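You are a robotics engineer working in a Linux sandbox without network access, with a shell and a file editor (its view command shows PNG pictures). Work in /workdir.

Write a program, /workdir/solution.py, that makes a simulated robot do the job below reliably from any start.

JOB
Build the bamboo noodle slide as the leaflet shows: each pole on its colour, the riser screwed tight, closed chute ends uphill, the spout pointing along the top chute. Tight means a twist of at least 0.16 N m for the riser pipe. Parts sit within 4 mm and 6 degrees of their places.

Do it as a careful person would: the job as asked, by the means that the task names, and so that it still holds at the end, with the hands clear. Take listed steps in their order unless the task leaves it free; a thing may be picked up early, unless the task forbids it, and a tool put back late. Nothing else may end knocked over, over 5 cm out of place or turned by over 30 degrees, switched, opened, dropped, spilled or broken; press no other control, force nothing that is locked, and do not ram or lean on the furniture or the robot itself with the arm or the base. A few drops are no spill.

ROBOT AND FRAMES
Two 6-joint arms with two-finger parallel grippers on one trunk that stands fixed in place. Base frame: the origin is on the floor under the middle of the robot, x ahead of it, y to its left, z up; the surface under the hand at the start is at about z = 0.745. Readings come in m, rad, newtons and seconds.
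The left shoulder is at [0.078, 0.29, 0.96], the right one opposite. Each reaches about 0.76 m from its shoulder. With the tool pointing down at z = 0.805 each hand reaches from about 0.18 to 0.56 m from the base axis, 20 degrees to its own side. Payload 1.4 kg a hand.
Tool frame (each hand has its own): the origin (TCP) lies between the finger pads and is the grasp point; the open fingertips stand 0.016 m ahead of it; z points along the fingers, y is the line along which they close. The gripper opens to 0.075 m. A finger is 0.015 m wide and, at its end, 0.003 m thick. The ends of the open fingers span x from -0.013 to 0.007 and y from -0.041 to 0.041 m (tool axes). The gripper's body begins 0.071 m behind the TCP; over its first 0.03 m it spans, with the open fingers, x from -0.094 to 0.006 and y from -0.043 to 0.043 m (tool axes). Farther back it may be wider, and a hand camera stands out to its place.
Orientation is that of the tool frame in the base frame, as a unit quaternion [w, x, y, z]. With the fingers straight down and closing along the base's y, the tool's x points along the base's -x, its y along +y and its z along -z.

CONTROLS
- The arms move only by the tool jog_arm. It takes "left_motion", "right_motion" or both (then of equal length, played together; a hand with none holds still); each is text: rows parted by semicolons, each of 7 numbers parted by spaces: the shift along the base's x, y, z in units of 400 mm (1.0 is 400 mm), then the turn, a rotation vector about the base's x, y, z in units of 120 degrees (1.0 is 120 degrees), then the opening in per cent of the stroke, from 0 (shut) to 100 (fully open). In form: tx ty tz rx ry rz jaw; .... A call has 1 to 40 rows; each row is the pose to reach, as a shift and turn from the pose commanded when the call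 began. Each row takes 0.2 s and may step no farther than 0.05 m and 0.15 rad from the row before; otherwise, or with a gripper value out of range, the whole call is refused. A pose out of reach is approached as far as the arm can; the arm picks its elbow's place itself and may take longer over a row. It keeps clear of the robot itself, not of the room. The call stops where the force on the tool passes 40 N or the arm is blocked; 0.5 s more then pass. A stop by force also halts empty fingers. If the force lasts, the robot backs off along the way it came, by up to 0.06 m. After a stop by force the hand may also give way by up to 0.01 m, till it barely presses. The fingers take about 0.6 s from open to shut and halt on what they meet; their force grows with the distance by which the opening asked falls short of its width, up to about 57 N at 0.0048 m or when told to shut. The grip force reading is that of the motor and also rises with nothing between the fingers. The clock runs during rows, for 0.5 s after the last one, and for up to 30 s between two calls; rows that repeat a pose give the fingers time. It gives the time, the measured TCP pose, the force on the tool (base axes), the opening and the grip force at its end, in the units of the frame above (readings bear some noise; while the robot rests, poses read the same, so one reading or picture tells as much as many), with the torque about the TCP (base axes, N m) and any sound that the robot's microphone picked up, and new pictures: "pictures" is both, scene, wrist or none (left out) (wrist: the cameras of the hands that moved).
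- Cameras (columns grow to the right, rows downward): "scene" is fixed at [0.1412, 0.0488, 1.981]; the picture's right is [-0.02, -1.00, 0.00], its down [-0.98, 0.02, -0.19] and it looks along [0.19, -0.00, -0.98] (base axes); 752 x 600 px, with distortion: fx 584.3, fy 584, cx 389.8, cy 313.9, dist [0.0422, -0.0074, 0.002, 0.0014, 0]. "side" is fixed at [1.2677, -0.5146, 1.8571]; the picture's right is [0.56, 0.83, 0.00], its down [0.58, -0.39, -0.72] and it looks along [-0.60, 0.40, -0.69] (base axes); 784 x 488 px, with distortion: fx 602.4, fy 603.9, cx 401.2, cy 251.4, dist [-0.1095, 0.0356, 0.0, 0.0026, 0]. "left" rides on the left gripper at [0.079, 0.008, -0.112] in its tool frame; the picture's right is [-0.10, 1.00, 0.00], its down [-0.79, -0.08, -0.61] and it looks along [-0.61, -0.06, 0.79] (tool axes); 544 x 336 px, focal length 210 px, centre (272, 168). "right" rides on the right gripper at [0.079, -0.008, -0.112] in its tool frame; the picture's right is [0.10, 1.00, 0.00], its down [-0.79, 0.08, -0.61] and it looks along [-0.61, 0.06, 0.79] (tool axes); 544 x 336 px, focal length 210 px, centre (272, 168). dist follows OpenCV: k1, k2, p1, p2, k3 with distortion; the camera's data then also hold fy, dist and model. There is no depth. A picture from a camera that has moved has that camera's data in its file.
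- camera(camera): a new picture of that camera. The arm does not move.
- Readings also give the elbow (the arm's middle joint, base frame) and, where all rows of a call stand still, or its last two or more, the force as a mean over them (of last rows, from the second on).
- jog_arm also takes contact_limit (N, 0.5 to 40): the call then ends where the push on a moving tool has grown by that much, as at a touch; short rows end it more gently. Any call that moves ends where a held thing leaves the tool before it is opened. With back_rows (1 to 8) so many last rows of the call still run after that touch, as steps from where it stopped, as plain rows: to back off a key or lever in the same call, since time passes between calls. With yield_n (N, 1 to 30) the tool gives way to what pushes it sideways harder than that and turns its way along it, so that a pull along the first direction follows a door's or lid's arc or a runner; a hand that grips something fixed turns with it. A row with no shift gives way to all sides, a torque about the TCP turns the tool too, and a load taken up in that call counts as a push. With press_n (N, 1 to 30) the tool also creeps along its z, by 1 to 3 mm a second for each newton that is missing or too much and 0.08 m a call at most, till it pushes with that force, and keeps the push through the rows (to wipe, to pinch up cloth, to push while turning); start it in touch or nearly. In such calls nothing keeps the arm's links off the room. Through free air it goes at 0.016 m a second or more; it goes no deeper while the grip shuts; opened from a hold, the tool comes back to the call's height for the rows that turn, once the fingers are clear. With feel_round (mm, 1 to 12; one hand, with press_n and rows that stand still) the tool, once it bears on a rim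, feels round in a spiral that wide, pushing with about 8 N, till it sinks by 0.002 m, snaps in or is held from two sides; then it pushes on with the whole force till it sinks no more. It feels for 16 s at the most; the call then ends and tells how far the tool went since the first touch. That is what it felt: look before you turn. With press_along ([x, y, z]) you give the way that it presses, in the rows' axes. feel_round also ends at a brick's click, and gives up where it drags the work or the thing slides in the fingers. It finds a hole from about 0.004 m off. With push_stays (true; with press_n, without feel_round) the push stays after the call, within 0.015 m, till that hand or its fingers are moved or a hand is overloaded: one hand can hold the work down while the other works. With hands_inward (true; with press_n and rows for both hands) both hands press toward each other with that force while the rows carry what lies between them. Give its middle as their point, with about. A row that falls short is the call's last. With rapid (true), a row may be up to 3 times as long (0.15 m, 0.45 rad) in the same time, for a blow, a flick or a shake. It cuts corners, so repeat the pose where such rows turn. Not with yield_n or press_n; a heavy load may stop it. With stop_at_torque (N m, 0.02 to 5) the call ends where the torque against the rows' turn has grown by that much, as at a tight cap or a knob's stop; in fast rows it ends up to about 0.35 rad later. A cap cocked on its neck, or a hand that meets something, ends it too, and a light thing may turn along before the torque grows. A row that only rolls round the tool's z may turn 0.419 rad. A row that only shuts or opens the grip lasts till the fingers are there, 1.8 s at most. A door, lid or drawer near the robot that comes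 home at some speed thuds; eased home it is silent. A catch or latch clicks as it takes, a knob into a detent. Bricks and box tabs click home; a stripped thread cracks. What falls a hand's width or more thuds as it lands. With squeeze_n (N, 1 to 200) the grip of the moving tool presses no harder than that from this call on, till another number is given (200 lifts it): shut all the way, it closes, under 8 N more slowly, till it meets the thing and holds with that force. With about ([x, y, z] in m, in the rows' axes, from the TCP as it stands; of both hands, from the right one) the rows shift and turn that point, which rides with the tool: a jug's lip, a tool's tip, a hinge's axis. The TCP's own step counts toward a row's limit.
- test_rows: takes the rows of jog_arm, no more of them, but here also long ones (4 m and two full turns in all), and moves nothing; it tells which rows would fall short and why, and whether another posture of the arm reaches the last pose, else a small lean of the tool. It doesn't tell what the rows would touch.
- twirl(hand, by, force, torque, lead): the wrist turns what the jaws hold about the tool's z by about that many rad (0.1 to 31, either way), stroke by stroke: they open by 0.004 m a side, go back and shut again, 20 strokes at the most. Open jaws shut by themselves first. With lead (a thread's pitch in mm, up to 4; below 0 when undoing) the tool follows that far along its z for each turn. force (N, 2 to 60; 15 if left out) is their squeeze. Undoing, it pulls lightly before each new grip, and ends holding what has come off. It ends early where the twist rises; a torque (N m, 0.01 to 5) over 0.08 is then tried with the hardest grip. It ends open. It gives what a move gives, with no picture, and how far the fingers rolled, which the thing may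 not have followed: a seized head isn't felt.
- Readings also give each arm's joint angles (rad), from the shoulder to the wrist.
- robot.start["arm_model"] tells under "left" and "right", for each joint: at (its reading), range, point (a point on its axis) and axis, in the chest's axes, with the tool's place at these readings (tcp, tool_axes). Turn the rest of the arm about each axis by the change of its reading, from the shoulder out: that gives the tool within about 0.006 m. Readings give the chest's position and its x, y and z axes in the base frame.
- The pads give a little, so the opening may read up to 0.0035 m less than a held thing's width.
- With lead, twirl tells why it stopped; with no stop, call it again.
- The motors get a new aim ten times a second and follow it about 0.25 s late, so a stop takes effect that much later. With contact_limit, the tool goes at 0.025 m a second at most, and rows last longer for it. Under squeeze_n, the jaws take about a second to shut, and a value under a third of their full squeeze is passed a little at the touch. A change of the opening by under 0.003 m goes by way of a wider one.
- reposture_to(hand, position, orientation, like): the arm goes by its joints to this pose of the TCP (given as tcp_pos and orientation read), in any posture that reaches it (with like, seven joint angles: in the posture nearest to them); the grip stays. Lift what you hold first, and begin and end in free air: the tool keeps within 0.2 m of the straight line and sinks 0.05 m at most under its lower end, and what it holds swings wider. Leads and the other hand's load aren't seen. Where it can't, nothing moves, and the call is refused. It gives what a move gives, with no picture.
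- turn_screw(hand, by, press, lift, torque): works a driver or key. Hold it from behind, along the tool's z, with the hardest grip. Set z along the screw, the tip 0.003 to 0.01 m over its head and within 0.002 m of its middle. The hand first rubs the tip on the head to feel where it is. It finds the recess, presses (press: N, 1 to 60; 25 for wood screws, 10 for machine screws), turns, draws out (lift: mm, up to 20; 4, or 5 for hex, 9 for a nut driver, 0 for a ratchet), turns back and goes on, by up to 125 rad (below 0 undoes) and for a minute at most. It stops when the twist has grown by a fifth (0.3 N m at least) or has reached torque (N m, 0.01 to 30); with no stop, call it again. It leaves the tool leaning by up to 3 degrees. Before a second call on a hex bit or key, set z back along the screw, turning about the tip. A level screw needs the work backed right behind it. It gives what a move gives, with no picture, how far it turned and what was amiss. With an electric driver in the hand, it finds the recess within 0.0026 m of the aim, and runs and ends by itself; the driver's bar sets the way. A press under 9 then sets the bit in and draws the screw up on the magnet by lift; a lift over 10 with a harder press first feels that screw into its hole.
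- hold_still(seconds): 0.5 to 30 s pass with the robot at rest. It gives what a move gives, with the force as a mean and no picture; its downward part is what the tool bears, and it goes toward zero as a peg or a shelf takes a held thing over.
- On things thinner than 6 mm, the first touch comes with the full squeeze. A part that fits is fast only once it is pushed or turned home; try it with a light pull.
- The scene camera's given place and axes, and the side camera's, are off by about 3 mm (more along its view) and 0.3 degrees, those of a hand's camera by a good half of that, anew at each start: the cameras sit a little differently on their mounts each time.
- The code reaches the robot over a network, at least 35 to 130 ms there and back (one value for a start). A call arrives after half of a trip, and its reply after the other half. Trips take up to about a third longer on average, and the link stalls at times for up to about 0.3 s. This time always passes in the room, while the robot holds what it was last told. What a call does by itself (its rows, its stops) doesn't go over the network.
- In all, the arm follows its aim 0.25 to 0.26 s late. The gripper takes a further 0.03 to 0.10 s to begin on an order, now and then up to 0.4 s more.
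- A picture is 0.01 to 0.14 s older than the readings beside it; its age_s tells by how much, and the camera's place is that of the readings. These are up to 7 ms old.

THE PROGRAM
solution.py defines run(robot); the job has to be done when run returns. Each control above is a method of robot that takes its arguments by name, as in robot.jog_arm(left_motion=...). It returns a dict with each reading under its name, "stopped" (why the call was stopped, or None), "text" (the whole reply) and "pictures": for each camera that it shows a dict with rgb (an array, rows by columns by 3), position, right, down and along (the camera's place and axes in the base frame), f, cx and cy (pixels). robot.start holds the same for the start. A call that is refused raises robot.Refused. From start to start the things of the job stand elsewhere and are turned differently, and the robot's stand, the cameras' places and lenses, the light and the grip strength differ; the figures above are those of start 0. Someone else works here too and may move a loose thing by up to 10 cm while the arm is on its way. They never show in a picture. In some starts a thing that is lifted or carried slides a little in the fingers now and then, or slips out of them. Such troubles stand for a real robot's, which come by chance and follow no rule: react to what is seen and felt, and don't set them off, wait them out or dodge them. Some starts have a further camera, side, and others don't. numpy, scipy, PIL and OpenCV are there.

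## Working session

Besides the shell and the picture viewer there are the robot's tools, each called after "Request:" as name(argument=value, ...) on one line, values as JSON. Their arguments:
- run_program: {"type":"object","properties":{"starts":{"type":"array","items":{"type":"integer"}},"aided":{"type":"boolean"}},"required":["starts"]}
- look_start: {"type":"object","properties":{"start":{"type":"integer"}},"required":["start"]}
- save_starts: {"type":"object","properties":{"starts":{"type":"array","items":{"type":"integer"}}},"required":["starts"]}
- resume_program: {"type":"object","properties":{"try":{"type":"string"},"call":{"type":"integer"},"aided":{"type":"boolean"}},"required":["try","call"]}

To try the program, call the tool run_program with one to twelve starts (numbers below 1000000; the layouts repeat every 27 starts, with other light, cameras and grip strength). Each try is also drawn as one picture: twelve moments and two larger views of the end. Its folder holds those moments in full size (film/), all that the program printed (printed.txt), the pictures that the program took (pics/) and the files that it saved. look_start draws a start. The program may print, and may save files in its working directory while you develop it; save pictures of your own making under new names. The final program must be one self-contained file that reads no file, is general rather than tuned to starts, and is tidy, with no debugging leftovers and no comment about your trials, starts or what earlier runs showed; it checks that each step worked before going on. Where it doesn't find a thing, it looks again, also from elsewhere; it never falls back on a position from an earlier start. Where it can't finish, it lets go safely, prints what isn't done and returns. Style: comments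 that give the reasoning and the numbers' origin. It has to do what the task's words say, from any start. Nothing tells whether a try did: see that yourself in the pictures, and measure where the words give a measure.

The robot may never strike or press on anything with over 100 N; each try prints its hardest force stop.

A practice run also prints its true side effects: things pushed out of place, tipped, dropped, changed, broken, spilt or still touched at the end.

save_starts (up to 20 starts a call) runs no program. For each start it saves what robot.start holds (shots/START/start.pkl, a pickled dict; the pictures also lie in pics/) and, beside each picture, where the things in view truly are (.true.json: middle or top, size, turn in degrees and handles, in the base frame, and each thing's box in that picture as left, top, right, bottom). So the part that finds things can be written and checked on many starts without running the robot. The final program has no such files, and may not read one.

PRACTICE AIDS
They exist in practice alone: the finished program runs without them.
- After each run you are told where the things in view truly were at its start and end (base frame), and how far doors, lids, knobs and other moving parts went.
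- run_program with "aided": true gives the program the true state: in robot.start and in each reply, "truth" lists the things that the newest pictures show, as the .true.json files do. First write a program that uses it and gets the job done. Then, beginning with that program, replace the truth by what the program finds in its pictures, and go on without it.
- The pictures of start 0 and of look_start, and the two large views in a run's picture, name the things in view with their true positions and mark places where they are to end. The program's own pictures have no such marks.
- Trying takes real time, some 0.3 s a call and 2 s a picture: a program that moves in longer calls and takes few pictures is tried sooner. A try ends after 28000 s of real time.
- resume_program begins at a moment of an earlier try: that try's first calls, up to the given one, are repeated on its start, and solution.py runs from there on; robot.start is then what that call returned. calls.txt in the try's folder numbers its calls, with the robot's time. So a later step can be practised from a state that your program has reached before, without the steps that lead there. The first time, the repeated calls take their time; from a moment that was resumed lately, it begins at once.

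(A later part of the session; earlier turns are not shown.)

```bash
cd /workdir && cat m/60_plan.py
```

```text
# ---------------------------------------------------------------------------------------- planning

FURNITURE = [block(*SHELF), drum(0.045, 0.8, 2.0, -0.01),
             drum(0.06, 0.8, 1.0, 0.06, 0.3), drum(0.06, 0.8, 1.0, 0.06, -0.3),
             # Other people's work stands beyond these lines.
             block((0.15, 0.78, 0.6), (2, 2, 1.05)), block((0.15, -2, 0.6), (2, -0.7, 1.05))]
FAR = 0.04                                    # larger gaps are not told apart
JOINT_REACH = np.array([0.5, 0.5, 0.45, 0.3, 0.22, 0.14])     # rough lever of each joint


def gaps(solids, points, radii):
    """Gap between each ball and the nearest solid; points is (..., balls, 3)."""
    P, r = points.reshape(-1, 3), np.broadcast_to(radii, points.shape[:-1]).ravel()
    gap = np.full(len(P), FAR)
    if not len(P):
        return gap.reshape(points.shape[:-1])
    lo, hi = (P - r[:, None] - FAR).T.copy(), (P + r[:, None] + FAR).T.copy()
    least, most = lo.min(1), hi.max(1)
    for T, half, corner, pad in solids:
        extent = np.abs(T[:3, :3]) @ half + pad
        a, b = T[:3, 3] - extent, T[:3, 3] + extent
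        if (a > most).any() or (b < least).any():
            continue
        k = np.flatnonzero((lo[2] < b[2]) & (lo[1] < b[1]) & (hi[1] > a[1]) & (lo[0] < b[0]) & (hi[0] > a[0]))
        d = np.abs((P[k] - T[:3, 3]) @ T[:3, :3]) - half + [corner, corner, 0]
        flat = np.hypot(*np.maximum(d[:, :2], 0).T) + np.minimum(d[:, :2].max(1), 0) - corner
        full = np.hypot(np.maximum(flat, 0), np.maximum(d[:, 2], 0)) + np.minimum(np.maximum(flat, d[:, 2]), 0)
        gap[k] = np.minimum(gap[k], full - pad - r[k])
    return gap.reshape(points.shape[:-1])


def placed(solids, T):
    return [s._replace(T=T @ s.T) for s in solids]


def capsule(a, b, r):
    return Solid(along(a, b), np.array([0, 0, math.dist(a, b) / 2]), 0.0, r)


def arm_solids(arm, q, opening):
    frames = arm.links(q)
    solids = [s for link, a, b, r in RODS + [UPPER_ARM] for s in placed([capsule(a, b, r)], frames[link])]
    hand = [block((-0.094, -0.048, -0.098), (0.007, 0.048, -0.066))]
    for (z0, back, thick), (z1, _, _) in zip(FINGER, FINGER[1:]):
        hand += [block((back, y, z0), (0.007, y + thick, z1)) for y in (opening / 2, -opening / 2 - thick)]
    return solids + placed(hand, frames[6])


ARM_BALLS = [(link, beads(a, b, r)) for link, a, b, r in RODS if link < 6]
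FINGER_COUNT = 2 * len(FINGER_BALLS)


class Room:
    """What one arm has to keep off."""

    def __init__(self, world, arm, but=(), extra=(), alone=False):
        self.arm, other = arm, world.other(arm)
        bodies = [b for b in world.known(but) if b.parent is not arm and not (alone and b.parent is other)]
        self.solids = FURNITURE + [s for b in bodies for s in placed(b.kind.solids, b.pose())] + list(extra)
        if not alone:
            self.solids += arm_solids(other, other.q, other.width)
        self.opaque = list(self.solids)
        # As long as things are missing, the room that they may take up is shunned.
        if world.leaflet.T is None or world.rack.T is None:
            self.solids.append(block((0.55 if world.rack.T is not None else 0.39, -1, 0.6), (2, 1, 1.03)))
        if world.surveying:
            self.solids.append(block((0.15, -1, 0.6), (2, 1, 0.8 if world.board.T is not None else 0.87)))

    def gap(self, q, opening, load=None):
        """Least gap at each posture. The load is given as balls in the tool frame.

        The fingertips are placed more exactly than the rest, which therefore counts as fatter."""
        frames = self.arm.links(q)
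        balls = hand_balls(0.0)
        balls[FINGER_COUNT:, 3] += 0.003
        part = np.zeros(len(balls))
        part[:FINGER_COUNT] = np.sign(balls[:FINGER_COUNT, 1]) / 2
        if load is not None:
            balls, part = np.vstack([balls, load]), np.r_[part, np.zeros(len(load))]
        tool = frames[..., 6, :, :]
        points = apply(tool, balls[:, :3]) + tool[..., None, :3, 1] * (np.asarray(opening)[..., None] * part)[..., None]
        upper = apply(inv(frames[..., 1, :, :]), points)
        upper[..., 2] -= upper[..., 2].clip(0, 0.264)
        own = (norm(upper) - balls[:, 3] - UPPER_ARM[3]).min(-1)
        points = np.concatenate([points] + [apply(frames[..., k, :, :], b[:, :3]) for k, b in ARM_BALLS], -2)
        radii = np.concatenate([balls[:, 3]] + [b[:, 3] + 0.005 for _, b in ARM_BALLS])
        # Heights are known best of all, so for the fingertips a gap to the bench counts threefold.
        over = points[..., 2] - radii - TABLE_Z
        over[..., :FINGER_COUNT] *= 3
        return np.minimum(np.minimum(gaps(self.solids, points, radii), over).min(-1), own)


def load_balls(arm):
    if arm.load is None:
        return None
    balls = arm.load.kind.balls
    return np.c_[apply(arm.load.T, balls[:, :3]), balls[:, 3]]


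def span(a, b):
    return norm((b - a) * JOINT_REACH)


def route(room, start, goal, opening, load=None):
    """Postures between which the arm can move straight by its joints, or None.

    Where the straight way is barred, a tree of free moves is grown from each end until they meet."""
    arm, ends, rng = room.arm, np.array([start, goal]), np.random.default_rng(0)
    at_ends = room.gap(ends, opening, load)

    def free_part(a, b):
        """The postures from a toward b, as far as they are free, and whether that is all the way."""
        q = np.linspace(a, b, int(span(a, b) / 0.012) + 2)[1:]
        # 18 mm are kept for the arm's lag, and less only next to an end that has less.
        wanted = np.minimum(0.018, (at_ends - 0.002 + 0.08 * span(q[:, None], ends)).min(1))
        # Over the shoulder's own axis the first joint would be left to chance.
        wrist = apply(inv(arm.shoulder @ turn(2, q[:, 0])) @ arm.chain(q)[:, 4], np.zeros(3))
        n = np.cumprod((room.gap(q, opening, load) > wanted) & (wrist[:, 0] > 0.06)).sum()
        return q[:n], n == len(q)

    def grow(tree, target):
        stem = tree[span(np.array([branch[-1] for branch in tree]), target).argmin()]
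        q, reached = free_part(stem[-1], target)
        tree += [stem + [node] for node in q[::-5][::-1]]
        return reached and tree[-1]

    def somewhere(size):
        q = start + rng.uniform(-0.5, 1.5, 6 if rng.random() < 0.5 else 1).clip(0, 1) * (goal - start)
        lifted, ok = arm.solve(shift(*size * (unit(rng.normal(size=3)) + 0.6 * UP)) @ arm.links(q)[6])
        q = lifted if ok and rng.random() < 0.5 else q + rng.normal(size=6) * size * [2, 2, 2, 3, 2, 2]
        return q.clip(np.maximum(LOWEST, [-9, -9, 0.5, -9, -9, -9]) + 0.1, HIGHEST - 0.1)

    if free_part(start, goal)[1]:
        return ends
    trees = [[start]], [[goal]]
    # Most ways lead over the things, so each tree first gets a trunk that rises straight up.
    for tree, end in zip(trees, ends):
        trunk, ok = arm.solve(shift(z=np.arange(1, 8) * 0.04) @ arm.links(end)[6])
        for q in trunk[ok]:
            grow(tree, q)
    for k in range(1200):
        grow(trees[k % 2], somewhere(rng.uniform(0.02, min(0.1 + k / 400, 0.35))))
        met = grow(trees[1 - k % 2], trees[k % 2][-1][-1])
        if met:
            break
    else:
        return None
    way = trees[0][-1] + trees[1][-1][-2::-1]
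    for _ in range(40):
        i, j = np.sort(rng.integers(len(way) - 1, size=2))
        a, b = (way[n] + rng.random() * (way[n + 1] - way[n]) for n in (i, j))
        if i < j and free_part(a, b)[1]:
            way[i + 1:j + 1] = a, b
    short, i = [start], 0
    while i < len(way) - 1:
        i = next(j for j in range(len(way) - 1, i, -1) if j == i + 1 or free_part(way[i], way[j])[1])
        short.append(way[i])
    return np.array(short)


def strain(arm, q):
    """Cost of a posture near a joint's stop or with the elbow nearly straight."""
    return np.maximum(0.3 - arm.slack(q), 0) * 3 + np.maximum(0.9 - q[..., 2], 0) * 2


def crowding(gap):
    return np.where(gap > 0.002, 0.004 / np.maximum(gap, 0.002) - 0.1, np.inf)


RISE, BACK_OFF = 0.04, 0.055

# A grip put to use at a site: the tool's pose is the site's, times copy, times the grip's own.
# The open hand comes from the offset way_in; slide is the part's way out from under the shelf.
# "before" is the same grip at the site that the part comes from.
Hold = namedtuple("Hold", "cost arm grip copy way_in slide before", defaults=[None] * 4)


def way_from_under(solids, kind, T):
    """The level move that gets a part out from under the shelf and keeps best off other things."""
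    points = apply(T, kind.shape.points)
    under = points[(np.abs(points[:, 1]) < SHELF[1][1] + 0.01) & (points[:, 2] < SHELF[0][2] + 0.003)]
    need = SHELF[1][0] + 0.016 - under[:, 0].min(initial=1)
    if need < 0.01:
        return np.zeros(3)
    ways = need * np.c_[np.ones(9), np.linspace(-1.2, 1.2, 9), np.zeros(9)]
    balls = apply(T, kind.balls[:, :3]) + ways[:, None, None] * np.array([0.5, 1])[:, None, None]
    free = gaps(solids, balls, kind.balls[:, 3]).min((1, 2))
    return ways[np.argmax(np.minimum(free, 0.012) - 0.1 * norm(ways))]


def holds(world, part, site, offers, taking=False, held=False):
    """Those of the offered holds that work at the site, with its cost added, the cheapest first.

    Taking and putting down are the same path, run both ways: the open hand comes in or leaves
    along its own z or upright, and the closed hand lifts or lowers the part upright."""
    kind, T, found = part.kind, site.pose(), []
    copy_, skew = grid(np.arange(len(kind.copies)), kind.skews if taking and T[2, 2] > 0.9 else [0.0])
    copies, own = kind.copies[copy_] @ turn(2, skew), placed(kind.solids, T)
    top = apply(T, kind.shape.points)[:, 2].max()
    body = hand_balls(0.0)[FINGER_COUNT:]
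    # A grip that is yet to be made needs some room for the way that it turns out.
    spare = not held
    for arm in world.arms:
        mine = [hold for hold in offers if hold.arm is arm]
        if not mine:
            continue
        tools = T @ copies[:, None] @ np.array([hold.grip.T for hold in mine])
        q, ok = arm.solve(tools, 0.02 + 0.05 * spare)
        if spare:
            ok[ok] = gaps(own, apply(tools[ok], body[:, :3]), body[:, 3]).min(-1) > 0.008
        if not ok.any():
            continue
        (c, g), q = np.nonzero(ok), q[ok]
        # The strainer is gripped just over the tub's rim, so the tub must not count against it.
        room = Room(world, arm, [part] + [world.tub] * (site.support is world.tub), alone=True)
        opening = np.minimum(np.array([hold.grip.opening for hold in mine])[g] + 0.06 * np.abs(skew[c]), STROKE)
        allowance = 0.002 * (not spare)
        gap = room.gap(q, opening) + allowance
        c, g, q, opening, gap = (a[gap > 0.002] for a in (c, g, q, opening, gap))
        if not len(c):
            continue
        tool = tools[c, g]

        def sweep(steps):
            postures, fine = arm.solve(shift(*np.moveaxis(np.array(steps), -1, 0)) @ tool, 0.015 + 0.035 * spare)
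            return np.where(fine.all(0), room.gap(postures, opening).min(0) + allowance, -1), postures[-1]

        ways = np.array([-BACK_OFF * tool[:, :3, 2], np.tile(BACK_OFF * UP, (len(tool), 1))])
        free = np.array([sweep([way * share for share in (0.3, 0.65, 1)])[0] for way in ways])
        # Upright, the fingers only get clear of the part if they hold it near its top.
        free[1, (tool[:, 2, 3] < top - 0.035) | (np.abs(tool[:, 2, 1]) > 0.1) | (skew[c] != 0)] = -1
        way_in = ways[(free[1] > free[0] + 0.002) * 1, np.arange(len(tool))]
        slide = way_from_under(room.solids[1:], kind, T) if taking else np.zeros(3)
        lifted, high = sweep([[slide + share * RISE * UP] for share in (0.0 if slide.any() else 0.5, 1)])
        cost = (np.array([hold.cost for hold in mine])[g] + crowding(np.min([gap, free.max(0), lifted], 0))
                + np.maximum(strain(arm, q), strain(arm, high)) + 2.5 * np.abs(skew[c]))
        order = np.argsort(cost)[:np.isfinite(cost).sum()]
        for k in order[np.unique(g[order], return_index=True)[1]]:
            grip = mine[g[k]].grip._replace(opening=opening[k])
            found.append(Hold(cost[k], arm, grip, copies[c[k]], way_in[k], slide, mine[g[k]]))
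    return sorted(found, key=lambda hold: hold.cost)


def level_under(world, xy, but=()):
    """Height of the surface that a thing at these places would rest on."""
    z = np.full(len(xy), TABLE_Z)
    for body in (world.board, world.rack):
        if body.T is not None and body not in but:
            plate = body.kind.solids[0]
            local = apply(inv(body.pose() @ plate.T), np.c_[xy, z])
            z[(np.abs(local[:, :2]) < plate.half[:2]).all(1)] = (body.pose() @ plate.T)[2, 3] + plate.half[2]
    return z


def stations(world, part, rests, rng, shunned=()):
    """Free places on the bench or the board at which a part can be set down to be gripped anew."""
    kind, (x, y) = part.kind, world.board.T[:2, 3]
    plates = (world.board, world.rack)
    solids = [s for b in world.known([part]) for s in placed(b.kind.solids[b in plates:], b.pose())] + list(shunned)
    # The bench is sure to reach this far around the board.
    lo, hi = np.array([max(x - 0.125, SHELF[1][0] + 0.01), y - 0.46]), np.array([x + 0.3, y + 0.5])
    for _ in range(8000):
        T = shift(*rng.uniform(lo, hi)) @ turn(2, rng.uniform(-PI, PI)) @ rests[rng.integers(len(rests))]
        balls, r = apply(T, kind.balls[:, :3]), kind.balls[:, 3:]
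        rim = np.vstack([balls[:, :2] + (r + 0.006) * way for way in ((1, 0), (-1, 0), (0, 1), (0, -1))])
        level = level_under(world, rim)
        if np.ptp(level) == 0 and (rim > lo).all() and (rim < hi).all():
            column = balls + UP * (level[0] + np.array([0, 0.03, 0.06]))[:, None, None]
            if gaps(solids, column, r[:, 0]).min() > 0.015:
                yield Site(None, shift(z=level[0]) @ T, 0.0)


# One transfer of a part: the hold is the one at the site, and its "before" the one to take it with.
Move = namedtuple("Move", "cost part site hold")
REGRIP = 1.2                                   # what setting a part down and taking it again costs


def all_offers(world, part, rng, whim=0.0):
    return [Hold(grip.cost + whim * rng.random(), arm, grip) for arm in world.arms for grip in part.kind.grips]


def next_move(world, part, goal, rng, whim=0.0, direct=True, regrip=True):
    """The first transfer on the cheapest way to the goal, or None. Whim varies a second try."""
    offers, held = all_offers(world, part, rng, whim), part.parent in world.arms
    if held:
        taken = [Hold(0.0, part.parent, part.parent.grip._replace(T=inv(part.T)))]
    else:
        taken = holds(world, part, Site(None, part.pose(), 0.0), offers, taking=True)

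    def moves_to(site, then=0.0):
        return [Move(hold.cost + then, part, site, hold) for hold in holds(world, part, site, taken, held=held)[:1]]

    moves = moves_to(goal) if direct else []
    if not regrip or not taken or (moves and moves[0].cost < taken[0].cost + REGRIP + held):
        return moves[0] if moves else None
    onward = holds(world, part, goal, offers)
    steady = [rest for rest in part.kind.rests if part.kind.shape.middle[2] < 0.1 or rest[2, 2] < 0.5]
    # Each round allows for one more change of grip.
    for rests in (steady[:1], steady, steady):
        further = {}
        for k, site in enumerate(islice(stations(world, part, rests, rng), 300)):
            for up in holds(world, part, site, onward)[:1]:
                moves += moves_to(site, REGRIP + up.cost)
                for hold in [] if moves else holds(world, part, site, offers):
                    cost = min(hold.cost + REGRIP + up.cost, further.get(id(hold.before), Hold(np.inf, None, None)).cost)
                    further[id(hold.before)] = hold.before._replace(cost=cost)
            if moves and min(move.cost for move in moves) < taken[0].cost + REGRIP + 0.8 + k / 40:
                break
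        if moves:
            break
        onward = onward + list(further.values())
    if held and not moves:
        moves = [move for site in islice(stations(world, part, steady, rng), 300) for move in moves_to(site)]
    return min(moves, key=lambda move: move.cost, default=None)
```

```bash
cd /workdir && cat m/70_rig.py m/75_hands.py
```

```text
# ------------------------------------------------------------------------------------------ moving

class Trouble(Exception):
    """A step did not go as planned."""


class Dropped(Trouble):
    def __init__(self, part):
        super().__init__("the %s has left the fingers" % part.name)
        self.part = part


def paced(arm, postures, stride):
    """Rows along a fine row of postures. None is longer than its stride or than jog_arm allows."""
    T = arm.as_read(postures)
    rows = np.max([span(postures[:-1], postures[1:]) / stride, norm(np.diff(T[:, :3, 3], axis=0)) / 0.045,
                   norm(rotvec(T[1:] @ inv(T[:-1]))) / 0.13], 0)
    time = np.r_[0, np.cumsum(rows + 1e-9)]
    ticks = np.linspace(0, time[-1], math.ceil(time[-1]) + 1)[1:]
    return np.stack([np.interp(ticks, time, joint) for joint in postures.T], -1)


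def viewpoints(world, arm, target, near, far, margin, extra=(), through=(), steep=-0.2, count=2000):
    """Postures in free air from which the hand's camera has the point in clear sight."""
    rng = np.random.default_rng(arm.camera.looks)
    x, y = target[:2] - arm.shoulder[:2, 3]
    tool = aim(math.atan2(y, x) + rng.uniform(-1.5, 1.5, count), rng.uniform(-0.7, 1.4, count),
               rng.uniform(-1.8, 1.8, count) * rng.uniform(0, 1, count))
    # The fingers fill the lower half of the picture.
    ray = unit(np.c_[rng.uniform(-0.6, 0.6, count), rng.uniform(-0.5, -0.2, count), np.ones(count)])
    ray = (tool @ arm.camera.T)[:, :3, :3] @ ray[..., None] * rng.uniform(near, far, (count, 1, 1))
    eye = target - ray[..., 0]
    tool[:, :3, 3] = eye - tool[:, :3, :3] @ arm.camera.T[:3, 3]
    q, ok = arm.solve(tool, 0.15)
    ok &= unit(ray[..., 0])[:, 2] < -steep
    ok[ok] = Room(world, arm, extra=extra).gap(q[ok], arm.opening, load_balls(arm)) > margin
    line = eye[ok, None] + ray[ok, None, :, 0] * np.linspace(0.05, 0.9, 24)[:, None]
    return q[ok][gaps(Room(world, arm, through).opaque, line, 0.0).min(-1) > 0.002]


class Rig:
    """Moves the robot and takes its pictures, and keeps the world up to date with both."""

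    def __init__(self, robot):
        self.robot, self.world = robot, World(robot.start)
        self.fixed = [name for name, camera in self.world.cameras.items() if camera.parent is None]
        self.views = []

    def shoot(self, name):
        return self.world.view(name, self.robot.camera(camera=name)["pictures"][name])

    def look(self, *names):
        self.views = [self.world.observe(self.shoot(name)) for name in names]
        return self.views

    def jog(self, arm, postures, **options):
        # The last row is repeated so that the arm is at rest when it is read.
        postures = np.vstack([postures, postures[-1:]])
        while len(postures):
            here, poses = arm.as_read(arm.aimed), arm.as_read(postures[:40])
            turns = rotvec(poses @ inv(here))
            n = max(1, np.cumprod(norm(turns) < 2.6).sum())
            rows = np.c_[(poses[:n, :3, 3] - here[:3, 3]) / 0.4, turns[:n] / (120 * DEG),
                         np.full(n, 100 * arm.opening / STROKE)]
            text = ";".join(" ".join("%.6f" % value for value in row) for row in rows)
            reply = self.robot.jog_arm(**{arm.name + "_motion": text}, **options)
            self.world.read(reply)
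            arm.aimed, postures = postures[n - 1], postures[n:]
            stop = reply["stopped"]
            if stop:
                arm.aimed = arm.q
            if arm.load and (arm.width < arm.grip.width / 2 - 0.002 or "left the tool" in (stop or "")):
                part, arm.load = arm.load, None
                part.put(None, part.pose(), np.zeros((6, 6)))
                self.jaws(arm, arm.grip.opening)
                raise Dropped(part)
            if stop:
                raise Trouble("the %s arm was stopped: %s" % (arm.name, stop))

    def jaws(self, arm, opening, **options):
        arm.opening = min(opening, STROKE)
        self.jog(arm, [arm.aimed], **options)

    def ease(self, arm, q):
        self.jog(arm, paced(arm, np.linspace(arm.aimed, q, 9), 0.008))

    def glide(self, arm, T, stride=0.012):
        """Moves the tool along a straight line."""
        start = arm.links(arm.aimed)[6]
        q, ok = arm.solve(np.array([between(start, T, share) for share in np.linspace(0, 1, 17)]), 0.0)
        if not ok[1:].all():
            raise Trouble("a straight move is out of the %s arm's reach" % arm.name)
        self.jog(arm, paced(arm, q, stride))

    def step(self, arm, T):
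        """Glides to T and adds to the command what friction has held the arm back by so far."""
        arm.aimed = arm.q
        self.glide(arm, T)

    def settle(self, arm, T, tolerance):
        for _ in range(3):
            there = math.dist(arm.pose()[:3, 3], T[:3, 3]) < tolerance and norm(rotvec(T @ inv(arm.pose()))) < 0.025
            # Friction reads as some 5 N. At twice that the hand touches something, and more steps would lean on it.
            if there or norm(arm.force) > 10:
                break
            self.step(arm, T)

    def travel(self, arm, goal, but=()):
        """Moves to a posture by a way that keeps off everything; slowly where it is narrow."""
        room, load = Room(self.world, arm, but), load_balls(arm)
        opening = arm.width if arm.load else arm.opening
        way = route(room, arm.aimed, goal, opening, load)
        if way is None:
            raise Trouble("the %s arm finds no free way" % arm.name)
        rows = []
        for a, b in zip(way, way[1:]):
            fine = np.linspace(a, b, int(span(a, b) / 0.006) + 2)
            gap = minimum_filter1d(room.gap(fine, opening, load), 9)
            rows += list(paced(arm, fine, np.clip(1.2 * gap[1:], 0.012, 0.05))) + [b] * int(gap[-1] < 0.03)
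        self.jog(arm, rows)

    def park(self, arm):
        """Folds the arm to its own side, out of the fixed cameras' sight of the bench."""
        rest = np.array([1.3 * arm.side, -0.6, 2.1, 0.9, 0, 0])
        if span(arm.aimed, rest) > 0.02:
            self.travel(arm, rest)

    def travel_to_any(self, arm, postures):
        for q in postures[:4]:
            if route(Room(self.world, arm), arm.aimed, q, arm.opening, load_balls(arm)) is not None:
                self.travel(arm, q)
                return True
        return False

    def glance(self, arm, target, near=0.2, far=0.33, through=()):
        """Takes the hand's camera to a place near its present one from which it sees the point."""
        q = viewpoints(self.world, arm, np.asarray(target, float), near, far, 0.035, through=through, steep=0.5)
        moved_there = self.travel_to_any(arm, q[np.argsort(span(arm.q, q))[::max(1, len(q) // 12)]][1:])
        return self.look(arm.name) if moved_there else []
# ---------------------------------------------------------------------------------------- handling

def tally(body, views):
    """Edge points of the body that the pictures confirm, and those that they ought to show."""
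    return np.sum([view.seen.get(body, (0, 0)) for view in views], 0)


class Hands(Rig):
    """Takes parts and puts them down."""

    def confirm(self, body, views, slack):
        """Whether the pictures show the body where it is believed, or else within the slack of that."""
        hits, count = tally(body, views)
        if hits >= 0.55 * count:
            T = slipped(self.world, body, views, slack)
            if T is None:
                return True
            say('slipped', body.name, untwist(inv(body.pose()) @ T))
        else:
            found = refit(self.world, body, views, slack)
            say('refit', body.name, hits, count, found[1:], untwist(inv(body.pose()) @ found.T))
            if found.edges < max(0.55, hits / count + 0.1):
                return hits >= 0.4 * count
            T = found.T
        body.put(body.parent, body.kind.like(T, body.pose()), slack / 50)
        for view in views:
            self.world.observe(view)
        return True

    def check_load(self, arm, *others):
        """Looks how the part lies in the fingers now; it can slide along the pads at any time."""
        part = arm.load
        slack = part.own(spread(0.009, 0.001, 0.009, 0.06, 0.15, 0.03), arm.pose())
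        part.loosen(slack / 64)
        views = self.look(arm.name, *others)
        say('load', part.name, untwist(part.T @ arm.grip.T), tally(part, views), arm.width)
        return tally(part, views)[1] < 60 or self.confirm(part, views, slack)

    def rise(self, arm):
        """Lifts the hand by RISE, and by the centimetre that it sags where it can reach that."""
        extra = 0.012 * arm.solve(shift(z=RISE + 0.012) @ arm.pose(), 0.02)[1]
        self.glide(arm, shift(z=RISE + extra) @ arm.pose())

    def reach_for(self, part, hold):
        """Brings the open fingers round the part. Gives the pose that the tool should have there."""
        arm, grip, planned = hold.arm, hold.grip, part.pose()

        def tool():
            return part.pose() @ hold.copy @ grip.T

        arm.opening = grip.opening
        self.travel(arm, arm.solve(shift(*hold.way_in) @ tool())[0])
        part.loosen(part.lying(0.0015, 0.015))
        views = self.look(arm.name)
        say('pregrasp', part.name, tally(part, views), untwist(inv(planned) @ part.pose()))
        if not self.confirm(part, views, part.lying(0.012, 0.2)):
            self.relocate(part, views)
            raise Trouble("the %s is not where it was" % part.name)
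        if norm(apply(part.pose(), part.kind.shape.points) - apply(planned, part.kind.shape.points)).max() > 0.012:
            raise Trouble("the %s has moved" % part.name)
        # It comes in by stages, each of which makes up for the lag of the one before.
        self.step(arm, shift(*0.55 * hold.way_in) @ tool())
        self.look(arm.name)
        self.step(arm, shift(*0.15 * hold.way_in) @ tool())
        self.settle(arm, tool(), 0.0015)
        say('at', untwist(inv(tool()) @ arm.pose()), arm.force)
        if math.dist(arm.pose()[:3, 3], tool()[:3, 3]) > 0.005:
            self.glide(arm, shift(*hold.way_in) @ arm.pose())
            raise Trouble("the hand does not get to the %s" % part.name)
        return tool()

    def shove(self, body, hold, way):
        """Slides a thing along the bench and lets go of it there."""
        arm, grip = hold.arm, hold.grip
        self.reach_for(body, hold)
        # The tub has 3 mm of headroom under the shelf. Held fast, it would tilt with the hand and wedge.
        self.jaws(arm, grip.width + 0.005 if body is self.world.tub else 0.0, squeeze_n=200)
        start, push, gone = arm.pose(), 0.0, 0.0
        try:
            # The push grows only as long as the thing does not follow.
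            while gone < norm(way) - 0.003 and push < 22:
                q = arm.solve(shift(*unit(way) * min(gone + 0.008, norm(way))) @ start)[0]
                self.ease(arm, q + arm.give(q, push * unit(way)))
                before, gone = gone, (arm.pose() - start)[:3, 3] @ unit(way)
                say(' shove', push, gone, (arm.pose() - start)[:3, 3] * 1e3, rotvec(arm.pose() @ inv(start)) / DEG, arm.force)
                push += 1.5 * (gone < before + 0.002)
        finally:
            self.ease(arm, arm.q)
            self.jaws(arm, grip.opening)
            body.lay(shift(*(arm.pose() - start)[:2, 3]) @ body.pose(), 0.003, 0.02)
            self.glide(arm, shift(*hold.way_in) @ arm.pose())
        views = self.look(arm.name, *self.fixed)
        say('SHOVED', body.name, tally(body, views), body.T[:3, 3], heading(body.T))
        if not self.confirm(body, views, body.lying(0.01, 0.06)):
            self.relocate(body, views)

    def take(self, part, hold):
        arm, grip, lies = hold.arm, hold.grip, self.reach_for(part, hold)
        self.jaws(arm, 0.0, squeeze_n=200)
        say('shut', arm.width, grip.width, arm.force)
        # The pads give by up to 3.5 mm.
        if not -0.005 < arm.width - grip.width < 0.003:
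            self.jaws(arm, grip.opening)
            self.glide(arm, shift(*hold.way_in) @ arm.pose())
            part.loosen(part.lying(0.005, 0.1))
            raise Trouble("the %s does not lie well in the fingers" % part.name)
        # Shutting centres the part and squares it to the pads; along the pads it stays as it was.
        off = untwist(inv(arm.pose()) @ lies) * [1, 0, 1, 0, 1, 0]
        part.put(arm, arm.pose() @ twist(off) @ inv(grip.T), np.zeros((6, 6)))
        part.loosen(part.own(spread(0.0012, 0.0004, 0.0012, 0.03, 0.035, 0.04), arm.pose()))
        arm.load, arm.grip, part.site = part, grip, None
        self.rise(arm)
        self.check_load(arm)

    def watch(self, arm, part, site, extra):
        """Brings this arm's camera to where it best tells how the part stands to its site."""
        world = self.world
        bodies = [part, site.support]
        target = apply(site.pose(), (0, 0, site.depth))
        q = np.vstack([viewpoints(world, arm, target, near, far, 0.03, extra, bodies) for near, far in ((0.13, 0.3), (0.3, 0.5))])[:14]
        A = site.doubt(part) * np.array([1, 1, 0.5, 0.03, 0.03, 0.03 * bool(part.kind.period)])[:, None]
        left = np.array([world.foresee(arm, posture, bodies, A) for posture in q])
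        say('watch', len(q), np.sqrt(np.sort(left)[:1]), np.sqrt(np.trace(A @ world.belief.P @ A.T)))
        return self.travel_to_any(arm, q[np.argsort(left)])

    def put(self, part, site, hold):
        world, arm = self.world, hold.arm
        other = world.other(arm)

        def tool(height):
            return shift(z=height) @ site.pose() @ hold.copy @ inv(part.T)

        q, reached = arm.solve(tool(RISE), 0.01)
        if not reached:
            raise Trouble("the %s lies otherwise in the hand than planned" % part.name)
        self.travel(arm, q)
        eyes = [arm.name]
        if site.support is None:
            self.check_load(arm)
            self.step(arm, tool(0.008))
            self.glide(arm, tool(-0.003), 0.005)
        else:
            site.support.loosen(site.support.wobble())
            self.check_load(arm, *self.fixed)
            if not self.confirm(world.board, self.views, world.board.lying(0.008, 0.03)):
                self.relocate(world.board, self.views)
                raise Trouble("the board has moved")
            self.step(arm, tool(site.depth + 0.013))
            later = [s for T in (tool(0), shift(*hold.way_in) @ tool(0)) for s in arm_solids(arm, arm.solve(T)[0], hold.grip.opening)]
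            eyes += [other.name] * self.watch(other, part, site, later)
            self.insert(arm, site, tool, eyes)
        self.release(arm, site, hold.way_in, eyes)

    def insert(self, arm, site, tool, eyes):
        """Lowers the held part into its site. Pegs and pins find their holes from 2 mm off."""
        part = arm.load
        for attempt in range(5):
            if not self.check_load(arm, *eyes[1:]):
                raise Trouble("it cannot be seen how the %s lies in the hand" % part.name)
            self.step(arm, tool(site.depth + 0.008))
            self.look(*eyes)
            # Steps that all lead down keep each joint on one side of its friction.
            for height in (0.0045, 0.002, 0.002, 0.002):
                self.step(arm, tool(site.depth + height))
                say(' step', site.miss(part)[:3, 3] * 1e3)
                if height < 0.003 and norm(site.miss(part)[:2, 3]) < 0.001:
                    break
            A = site.doubt(part)
            say('hover', site.miss(part)[:2, 2] / DEG, np.sqrt(np.diag(A @ self.world.belief.P @ A.T))[:3] * 1e3)
            self.glide(arm, tool(max(site.depth - 0.011, -0.004)), 0.004)
            say(' first', site.miss(part)[:3, 3] * 1e3, arm.force)
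            if site.miss(part)[2, 3] < site.depth - 0.003:
                if site.threaded:
                    return
                self.glide(arm, tool(-0.006), 0.005)
                self.check_load(arm, *eyes[1:])
                say(' down', site.miss(part)[:3, 3] * 1e3, arm.force)
                if site.miss(part)[2, 3] < max(0.003, site.depth / 3):
                    return
            self.glide(arm, tool(site.depth + 0.013))
            site.support.loosen(site.support.wobble())
        raise Trouble("the %s does not go in" % part.name)

    def release(self, arm, site, way_out, eyes):
        part = arm.load
        # The command goes back to where the hand is, or the hand would jump as it opens.
        self.ease(arm, arm.q)
        at, arm.load = part.kind.like(part.pose(), site.pose()), None
        self.jaws(arm, arm.grip.opening)
        if site.support:
            part.put(site.support, at, spread([0.002] * 3, 0.02, 0.02, 0.03))
            part.site, slack = site, spread([0.006] * 3, 0.06, 0.06, 0.15)
        else:
            part.lay(levelled(at, site.pose(), part.kind.shape.middle), 0.002, 0.03)
            slack = part.lying(0.008, 0.2)
        self.glide(arm, shift(*way_out) @ arm.pose())
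        views = self.look(*eyes)
        found = self.confirm(part, views, slack)
        m = site.miss(part)
        say('RESULT', part.name, 'site' if site.support else 'station', m[:3, 3] * 1e3, rotvec(m) / DEG, tally(part, views), found)
        if not found:
            self.relocate(part, views)
            raise Trouble("the %s did not stay where it was put" % part.name)

    def follow(self, plate, views):
        """Searches for the board or the rack with all that stands on it. Tells whether it has moved."""
        was, plate.T = plate.T, None
        found = search(self.world, plate, views, area=around(was[:3, 3]), yaws=(heading(was) - 0.6, heading(was) + 0.6))
        plate.T = was
        if not found or math.dist(found.T[:3, 3], was[:3, 3]) < 0.008:
            return False
        say('follow', plate.name, untwist(inv(was) @ found.T), found[1:])
        plate.lay(found.T, 0.005, 0.02)
        self.look(*self.fixed)
        return True

    def relocate(self, body, views):
        """Searches the pictures for a thing that has left its place, first close by."""
        world, plates = self.world, (self.world.board, self.world.rack)
        views = views + self.look(*self.fixed)
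        if body.root() in plates and (self.follow(body.root(), views) or body in plates):
            return
        for rider in world.known():
            if rider.parent is body:
                rider.put(None, rider.pose(), rider.lying(0.005, 0.05))
                rider.site = None
        middle = apply(body.pose(), body.kind.shape.middle)
        body.T = body.site = None
        find(world, body, views, rests=body.kind.rests, area=around(middle))
        say('relocate', body.name, middle, body.T is not None and body.pose()[:3, 3])
```

```bash
cd /workdir && cat m/80_screw.py m/85_build.py
```

```text
# ---------------------------------------------------------------------------------------- screwing

def widest_sweep(world, axis):
    """The arm and the grip with which the riser can be turned farthest in one go, and the headings
    between which."""
    kind, yaws, body = world.riser.kind, degrees(-170, 170, 5), hand_balls(0.0)[FINGER_COUNT:]
    grips = [g for g in kind.grips if gaps(kind.solids, apply(g.T, body[:, :3]), body[:, 3]).min() > 0.012]
    best = 0, None, None, None
    for arm in world.arms:
        q, ok = arm.solve(axis @ turn(2, yaws)[:, None] @ np.array([g.T for g in grips]), 0.25)
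        ok[ok] = Room(world, arm, [world.riser], alone=True).gap(q[ok], grips[0].opening) > 0.015
        for grip, column in zip(grips, ok.T):
            run = max(np.split(np.arange(len(yaws)), np.flatnonzero(np.diff(column)) + 1), key=lambda k: column[k].sum())
            if column[run].sum() > best[0]:
                best = len(run), arm, grip, yaws[run[[-1, 0]]]
    if best[0] < 10:
        raise Trouble("no hand can turn the riser")
    return best[1:]


class Wrench:
    """Screws the riser onto its stud, stroke by stroke, gripping it from the side.

    The pads slip on the cane at about 0.01 N m for each newton of squeeze, so the squeeze limits the
    twist like a torque wrench. The full 57 N would drag the loose board round."""

    LIGHT, FIRM, FIRMEST = 10, 30, 45
    TIGHT = 0.2                                # the task's 0.16 N m and the error of the mean reading

    def __init__(self, hands, site):
        self.hands, self.world, self.site, self.riser = hands, hands.world, site, hands.world.riser
        self.arm, self.grip, self.sweep = widest_sweep(self.world, shift(z=self.height()) @ site.pose())
        self.other = self.world.other(self.arm)
        say('sweep', self.arm.name, self.grip.T[2, 3], np.arccos(-self.grip.T[2, 2]) / DEG, self.sweep / DEG)

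    def height(self):
        return self.site.miss(self.riser)[2, 3]

    def tool(self, yaw, drop=0.0):
        return shift(z=self.height() - drop) @ self.site.pose() @ turn(2, yaw) @ self.grip.T

    def swing(self, to, drop=0.0):
        """Takes the hand round the riser to this heading."""
        arm, shares = self.arm, np.linspace(0, 1, 25)[1:]
        now = heading(inv(self.site.pose()) @ arm.links(arm.aimed)[6] @ inv(self.grip.T))
        q = arm.solve(self.tool(now + shares * (to - now), shares * drop))[0]
        self.hands.jog(arm, paced(arm, np.vstack([arm.aimed, q]), 0.05))

    def stroke(self, stops, squeeze, drop=0.0):
        """Turns clockwise from the first of these headings through the others and gives the torque at
        each. Without squeeze the jaws stay open, and the torque is the joints' own friction."""
        hands, arm, board, torques = self.hands, self.arm, self.world.board, []
        self.swing(stops[0])
        hands.settle(arm, self.tool(stops[0]), 0.0015)
        if squeeze:
            hands.jaws(arm, 0.0, squeeze_n=squeeze)
            if abs(arm.width - self.grip.width) > 0.004:
                raise Trouble("the riser does not lie well in the fingers")
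        for yaw in stops[1:]:
            self.swing(yaw, drop)
            torques.append(arm.moment[2])
        hands.jaws(arm, self.grip.opening)
        self.riser.loosen(spread(0.0002, 0.0002, 0.001, 0.003, 0.003, 0))
        board.loosen(board.wobble())
        views = hands.look(arm.name, self.other.name)
        if not (hands.confirm(board, views, board.lying(0.006, 0.03)) and hands.confirm(self.riser, views, 25 * self.riser.wobble())):
            raise Trouble("the riser is not where it should be")
        say('stroke', squeeze, arm.force, np.round(torques, 2), self.site.miss(self.riser)[:3, 3] * 1e3, board.T[:2, 3], heading(board.T), tally(self.riser, views))
        return np.array(torques)

    def tighten(self):
        squeeze, friction, turn_per_stroke = self.FIRM, None, np.ptp(self.sweep)
        # Tightening goes in eight short steps, each of which gives a reading.
        stops = self.sweep.mean() + np.linspace(0.5, -0.5, 9) * min(turn_per_stroke, 80 * DEG)
        # The thread is some 8 mm long, with a pitch of 2 mm: seven turns leave plenty to spare.
        for turned in np.arange(0, 14 * PI, turn_per_stroke):
            self.stroke(self.sweep, self.LIGHT, 0.003)
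            if self.height() > (0.0018 if turned < 9 * PI else 0.003):
                continue
            if friction is None:
                friction = self.stroke(stops, 0)
            torque = (self.stroke(stops, squeeze) - friction)[2:].mean()
            say('torque', torque)
            if torque > self.TIGHT:
                # Seated on its flange it stands exactly on the stud's axis.
                self.riser.put(self.site.support, self.site.pose(), spread(0.0002, 0.0002, 0.0004, 0.002, 0.002, 0))
                self.site.tight = True
                return
            if torque > self.TIGHT / 2:
                squeeze = min(squeeze + 5, self.FIRMEST)
        raise Trouble("the riser does not come tight")

    def screw(self):
        hands, arm, middle = self.hands, self.arm, self.sweep.mean()
        hands.park(self.other)
        arm.opening = self.grip.opening
        hands.travel(arm, arm.solve(self.tool(middle) @ shift(z=-BACK_OFF))[0])
        for back in (BACK_OFF / 2, 0):
            hands.look(arm.name)
            hands.step(arm, self.tool(middle) @ shift(z=-back))
        try:
            swept = [s for q in arm.solve(self.tool(np.linspace(*self.sweep, 9)))[0] for s in arm_solids(arm, q, arm.opening)]
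            hands.watch(self.other, self.riser, self.site, swept)
            hands.look(arm.name, self.other.name)
            self.tighten()
        finally:
            hands.jaws(arm, self.grip.opening)
            self.swing(middle)
            hands.glide(arm, arm.pose() @ shift(z=-BACK_OFF))
# ---------------------------------------------------------------------------------------- building

def fits(site, part):
    """The task allows 4 mm and 6 degrees; a quarter of that is kept for errors of sight."""
    miss = site.miss(part)
    off = apply(miss, part.kind.shape.middle) - part.kind.shape.middle
    return site.tight if site.threaded else norm(off) < 0.003 and norm(rotvec(miss)) < 4.5 * DEG


class Builder(Hands):
    """Works through the leaflet, and after each step looks what is left to do."""

    def __init__(self, robot):
        super().__init__(robot)
        self.steps = self.world.steps = leaflet_steps(self.world)
        self.rng = np.random.default_rng(0)
        self.goal, self.setbacks, self.fumbles = None, 0, 0
        self.shoves, self.preparing = 3, 8     # moves still allowed for the board and for staging the spout

    def overview(self):
        for arm in self.world.arms:
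            self.park(arm)
        return self.look(*self.fixed)

    def peer(self, target, **how):
        """A close picture of the point by the nearer hand, or else by the other."""
        for arm in sorted(self.world.arms, key=lambda arm: math.dist(arm.shoulder[:3, 3], target)):
            self.park(self.world.other(arm))
            views = self.glance(arm, target, **how)
            if views:
                break
        return views

    def survey(self):
        """Finds the things from above, then looks at them from close by, which also trues the arms."""
        world = self.world
        left, right = world.arms
        for arm in world.arms:
            self.park(arm)
        if not find(world, world.board, [self.shoot(name) for name in self.fixed], area=((0.2, -0.25), (0.55, 0.4))):
            self.hunt(world.board)
        find_all(world, self.look(*self.fixed))
        if world.rack.T is None:
            self.hunt(world.rack)
        views = self.look(*self.fixed)
        board, rack = world.board.pose(), world.rack.pose()
        for arm, targets in ((left, apply(board, [(0, 0.1, 0.02), (0.05, 0.4, 0.02), (0.22, 0.25, 0.02), (0.2, 0, 0.02)])),
                             (right, [apply(board, (0, -0.1, 0.02)),
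                                      *apply(rack, [(-0.2, 0, 0.04), (0, -0.14, 0.03), (0.11, 0, 0.03), (0.05, 0.14, 0.03)])])):
            for target in targets:
                views += self.glance(arm, target, far=0.4)
            self.park(arm)
        find_all(world, views)
        world.surveying = False
        say('missing', [b.name for b in world.things if b.T is None])

    def hunt(self, part):
        """Searches for a missing part: from above, then by hand, first where nothing could be seen."""
        world, views = self.world, self.overview()
        cells = np.c_[tuple(grid(*(np.arange(a + 0.03, b, 0.03) for a, b in zip(*BENCH_AREA))))]
        cells = np.c_[cells, level_under(world, cells) + 0.015]
        centre = cells.mean(0) if world.board.T is None else world.board.T[:3, 3]
        want, fresh = np.exp(-(norm(cells - centre) / 0.45) ** 4), views
        if world.leaflet.T is not None:
            behind = apply(inv(world.leaflet.T), cells)
            want[(behind[:, 0] > 0) & (np.abs(behind[:, 1]) < 0.23)] = 0
        near = norm(cells[:, None] - cells) < 0.05
        for _ in range(14):
            if fresh and (find(world, part, fresh) or find(world, part, views[-6:], rests=part.kind.rests)):
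                return
            for view in fresh:
                P = apply(inv(view.T), cells)
                want[view.shows(P) & (world.rays(view, world.scenery()).at(view.pixels(P))[0] > P[:, 2] - 0.01)] *= 0.2
            k = np.argmax(near @ want)
            want[near[k]] *= 0.3
            fresh = self.peer(cells[k], far=0.4)
            say('hunt', part.name, cells[k], len(fresh))
            views += fresh
        raise Trouble("the %s is not found" % part.name)

    def examine(self, body):
        """Looks at a thing from close by, and searches for it if it is not there."""
        body.loosen(body.wobble())
        views = self.peer(apply(body.pose(), body.kind.shape.middle), near=0.16, through=[body])
        say('examine', body.name, tally(body, views))
        if views and not self.confirm(body, views, body.lying(0.012, 0.15) + 25 * body.wobble()):
            self.relocate(body, views)

    def inspect(self):
        """Looks from above whether all is still where it was."""
        views = self.overview()
        low = []
        for body in self.world.known():
            hits, count = tally(body, views)
            if body in (self.world.board, self.world.rack) and hits < 0.4 * count and self.follow(body, views):
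                return self.inspect()
            if hits < 0.5 * count:
                low.append('%s %d/%d' % (body.name, hits, count))
            if count > 20 and hits < 0.25 * count and body is not self.world.leaflet:
                self.examine(body)
        say('inspect', low)
        for chute in self.world.chutes.values():
            for view in views if chute.T is not None and chute.ends_seen < 4 else []:
                orient(self.world, chute, view)

    def check_chutes(self):
        """Looks at the ends of the loose chutes from close by till it is clear which chute is which,
        and which of its ends is the closed one."""
        world, views = self.world, list(self.views)
        loose = [c for c in world.chutes.values() if c.T is not None and c.site is None]
        ends = sorted((apply(c.pose(), c.kind.balls[end, :3]) for c in loose for end in (0, -1)), key=lambda end: end[0])
        for end in ends * 2:
            lead, loose = sort_chutes(world, views), [c for c in world.chutes.values() if c.T is not None and c.site is None]
            say('chutes', lead, [c.ends_seen for c in loose])
            if lead > 30 and all(chute.ends_seen > 1.5 for chute in loose):
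                return
            for view in self.peer(end, through=loose):
                views.append(view)
                for chute in loose:
                    orient(world, chute, view)

    def open_sites(self):
        """What is left of the first step that is not done."""
        for step in self.steps:
            todo = [(site, parts) for site, parts in step if not any(p.site is site and fits(site, p) for p in parts)]
            if todo:
                return todo
        return []

    def choose(self, todo):
        """The next transfer, and the site that it serves."""
        world, whim = self.world, 0.4 * min(self.setbacks, 4)
        for site, parts in todo:
            free = [p for p in parts if p.site is site] or [p for p in parts if p.site is None]
            if all(p.T is None for p in free):
                self.hunt(free[0])
            if free[0] in world.chutes.values():
                self.check_chutes()
            free = [p for p in free if p.T is not None]
            for regrip in (False, True):
                moves = [m for p in free for m in [next_move(world, p, site, self.rng, whim, regrip=regrip)] if m]
                best = min(moves, key=lambda move: move.cost, default=None)
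                if best and (best.cost < REGRIP or regrip):
                    return best, site
        # It may lie otherwise than believed.
        for part in [p for p in free if p.site is None][:2]:
            self.relocate(part, self.peer(apply(part.pose(), part.kind.shape.middle), through=[part]))
        raise Trouble("no hand can bring the %s to its place" % parts[0].name)

    def prepare(self):
        """A move of the spout to where it can be taken from at the end, and that place; or None.

        The finished slide stands between the arms, so a part has to change sides before it is built."""
        world, (site, (spout,)) = self.world, self.steps[-1][0]
        if spout.T is None or self.preparing == 0:
            return None
        self.preparing -= 1
        offers, upright = all_offers(world, spout, self.rng), spout.kind.rests[:1]
        busy = [s._replace(pad=0.02) for b in world.known([spout]) for s in placed(b.kind.solids, b.pose())]
        spots = list(islice(stations(world, spout, upright, self.rng, busy), 300))
        with as_built(self.steps[:-1]):
            final = holds(world, spout, site, offers)
            # By then there will be more room in which to change the grip once more.
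            later = [up for spot in islice(stations(world, spout, upright, self.rng), 300) for up in holds(world, spout, spot, final)]
            for up in sorted(later, key=lambda up: up.cost)[:1]:
                final += [offer._replace(cost=offer.cost + REGRIP + up.cost) for offer in offers if offer.arm is up.arm]
            ups = [(up.cost, spot) for spot in spots for up in holds(world, spout, spot, final)[:1]]
            for here in holds(world, spout, Site(None, spout.pose(), 0.0), final)[:1]:
                ups = [(cost, spot) for cost, spot in ups if cost + REGRIP < here.cost]
                self.preparing *= bool(ups)
        ups.sort(key=lambda up: up[0])
        ways = [(2 * cost + move.cost, move, spot) for k, (cost, spot) in enumerate(ups[:40])
                for move in [next_move(world, spout, spot, self.rng, regrip=k < 2)] if move]
        return min(ways, key=lambda way: way[0])[1:] if ways else None

    def make_room(self):
        """Slides the board away from the robot if the strainer or the red pole's fork would meet the
        shelf. That takes 3 cm at most. Tells whether it did."""
        world, board = self.world, self.world.board
        x = apply(board.pose(), [(*TUB_SEAT, 0), (*PEGS["red"], 0)])[:, 0]
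        room = min(x - [0.068, 0.036]) - SHELF[1][0]
        if room > 0.005 or self.shoves == 0:
            return False
        self.shoves -= 1
        for hold in holds(world, board, Site(None, board.pose(), 0.0), all_offers(world, board, self.rng, 0.4 * self.setbacks))[:1]:
            say('PLAN board', room, hold.arm.name, hold.cost, hold.grip.T[:3, 3], hold.grip.T[:3, 2])
            self.park(world.other(hold.arm))
            self.shove(board, hold, np.array([0.016 - room, 0, 0]))
        return True

    def advance(self):
        """Does one transfer. Tells whether there was anything left to do."""
        world = self.world
        part = next((arm.load for arm in world.arms if arm.load), None)
        if part is None:
            self.inspect()
            mark(world, 'cycle')
            todo = self.open_sites()
            if not todo or todo[0][0].tries > 14:
                return False
            if self.make_room():
                return True
            if world.riser.site is todo[0][0]:
                world.riser.site.tries += 1
                Wrench(self, world.riser.site).screw()
                self.setbacks = 0
                return True
            move, self.goal = self.prepare() or self.choose(todo)
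            part, h = move.part, move.hold.before
            say('PLAN', part.name, h.arm.name, 'direct' if move.site is self.goal else move.site.local[:3, 3], '%.2f' % move.cost, h.grip.T[:3, 3], h.grip.T[:3, 2], h.grip.width)
            self.park(world.other(move.hold.arm))
            self.goal.tries += 1
            if move.hold.before.slide.any():
                self.shove(part, move.hold.before, move.hold.before.slide)
                return True
            self.take(part, move.hold.before)
            self.fumbles = 0
        # The way on is planned afresh for the grip as it has turned out.
        move = next_move(world, part, self.goal, self.rng, direct=self.fumbles < 2)
        if move is None:
            raise Trouble("there is no place for the %s" % part.name)
        say('then', 'direct' if move.site is self.goal else move.site.local[:3, 3], '%.2f' % move.cost)
        self.fumbles += 1
        self.put(part, move.site, move.hold)
        if move.site is self.goal:
            self.setbacks = 0
        return True

    def build(self):
        while self.setbacks < 10:
            try:
                if not self.advance():
                    return
            except (Trouble, self.robot.Refused) as trouble:
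                say('TROUBLE', trouble)
                print(trouble)
                self.setbacks += 1
                if isinstance(trouble, Dropped):
                    self.relocate(trouble.part, [])

    def finish(self):
        """Sets down what is still held, takes the hands away and tells what is not done."""
        world = self.world
        for arm in world.arms:
            try:
                if arm.load:
                    move = next_move(world, arm.load, self.goal, self.rng, direct=False)
                    if move:
                        self.put(move.part, move.site, move.hold)
                self.park(arm)
            except (Trouble, self.robot.Refused) as trouble:
                print(trouble)
        left = [parts[0].name for step in self.steps for site, parts in step
                if not any(p.site is site and fits(site, p) for p in parts)]
        print("not in place: " + ", ".join(left) if left else "the slide is built")
```

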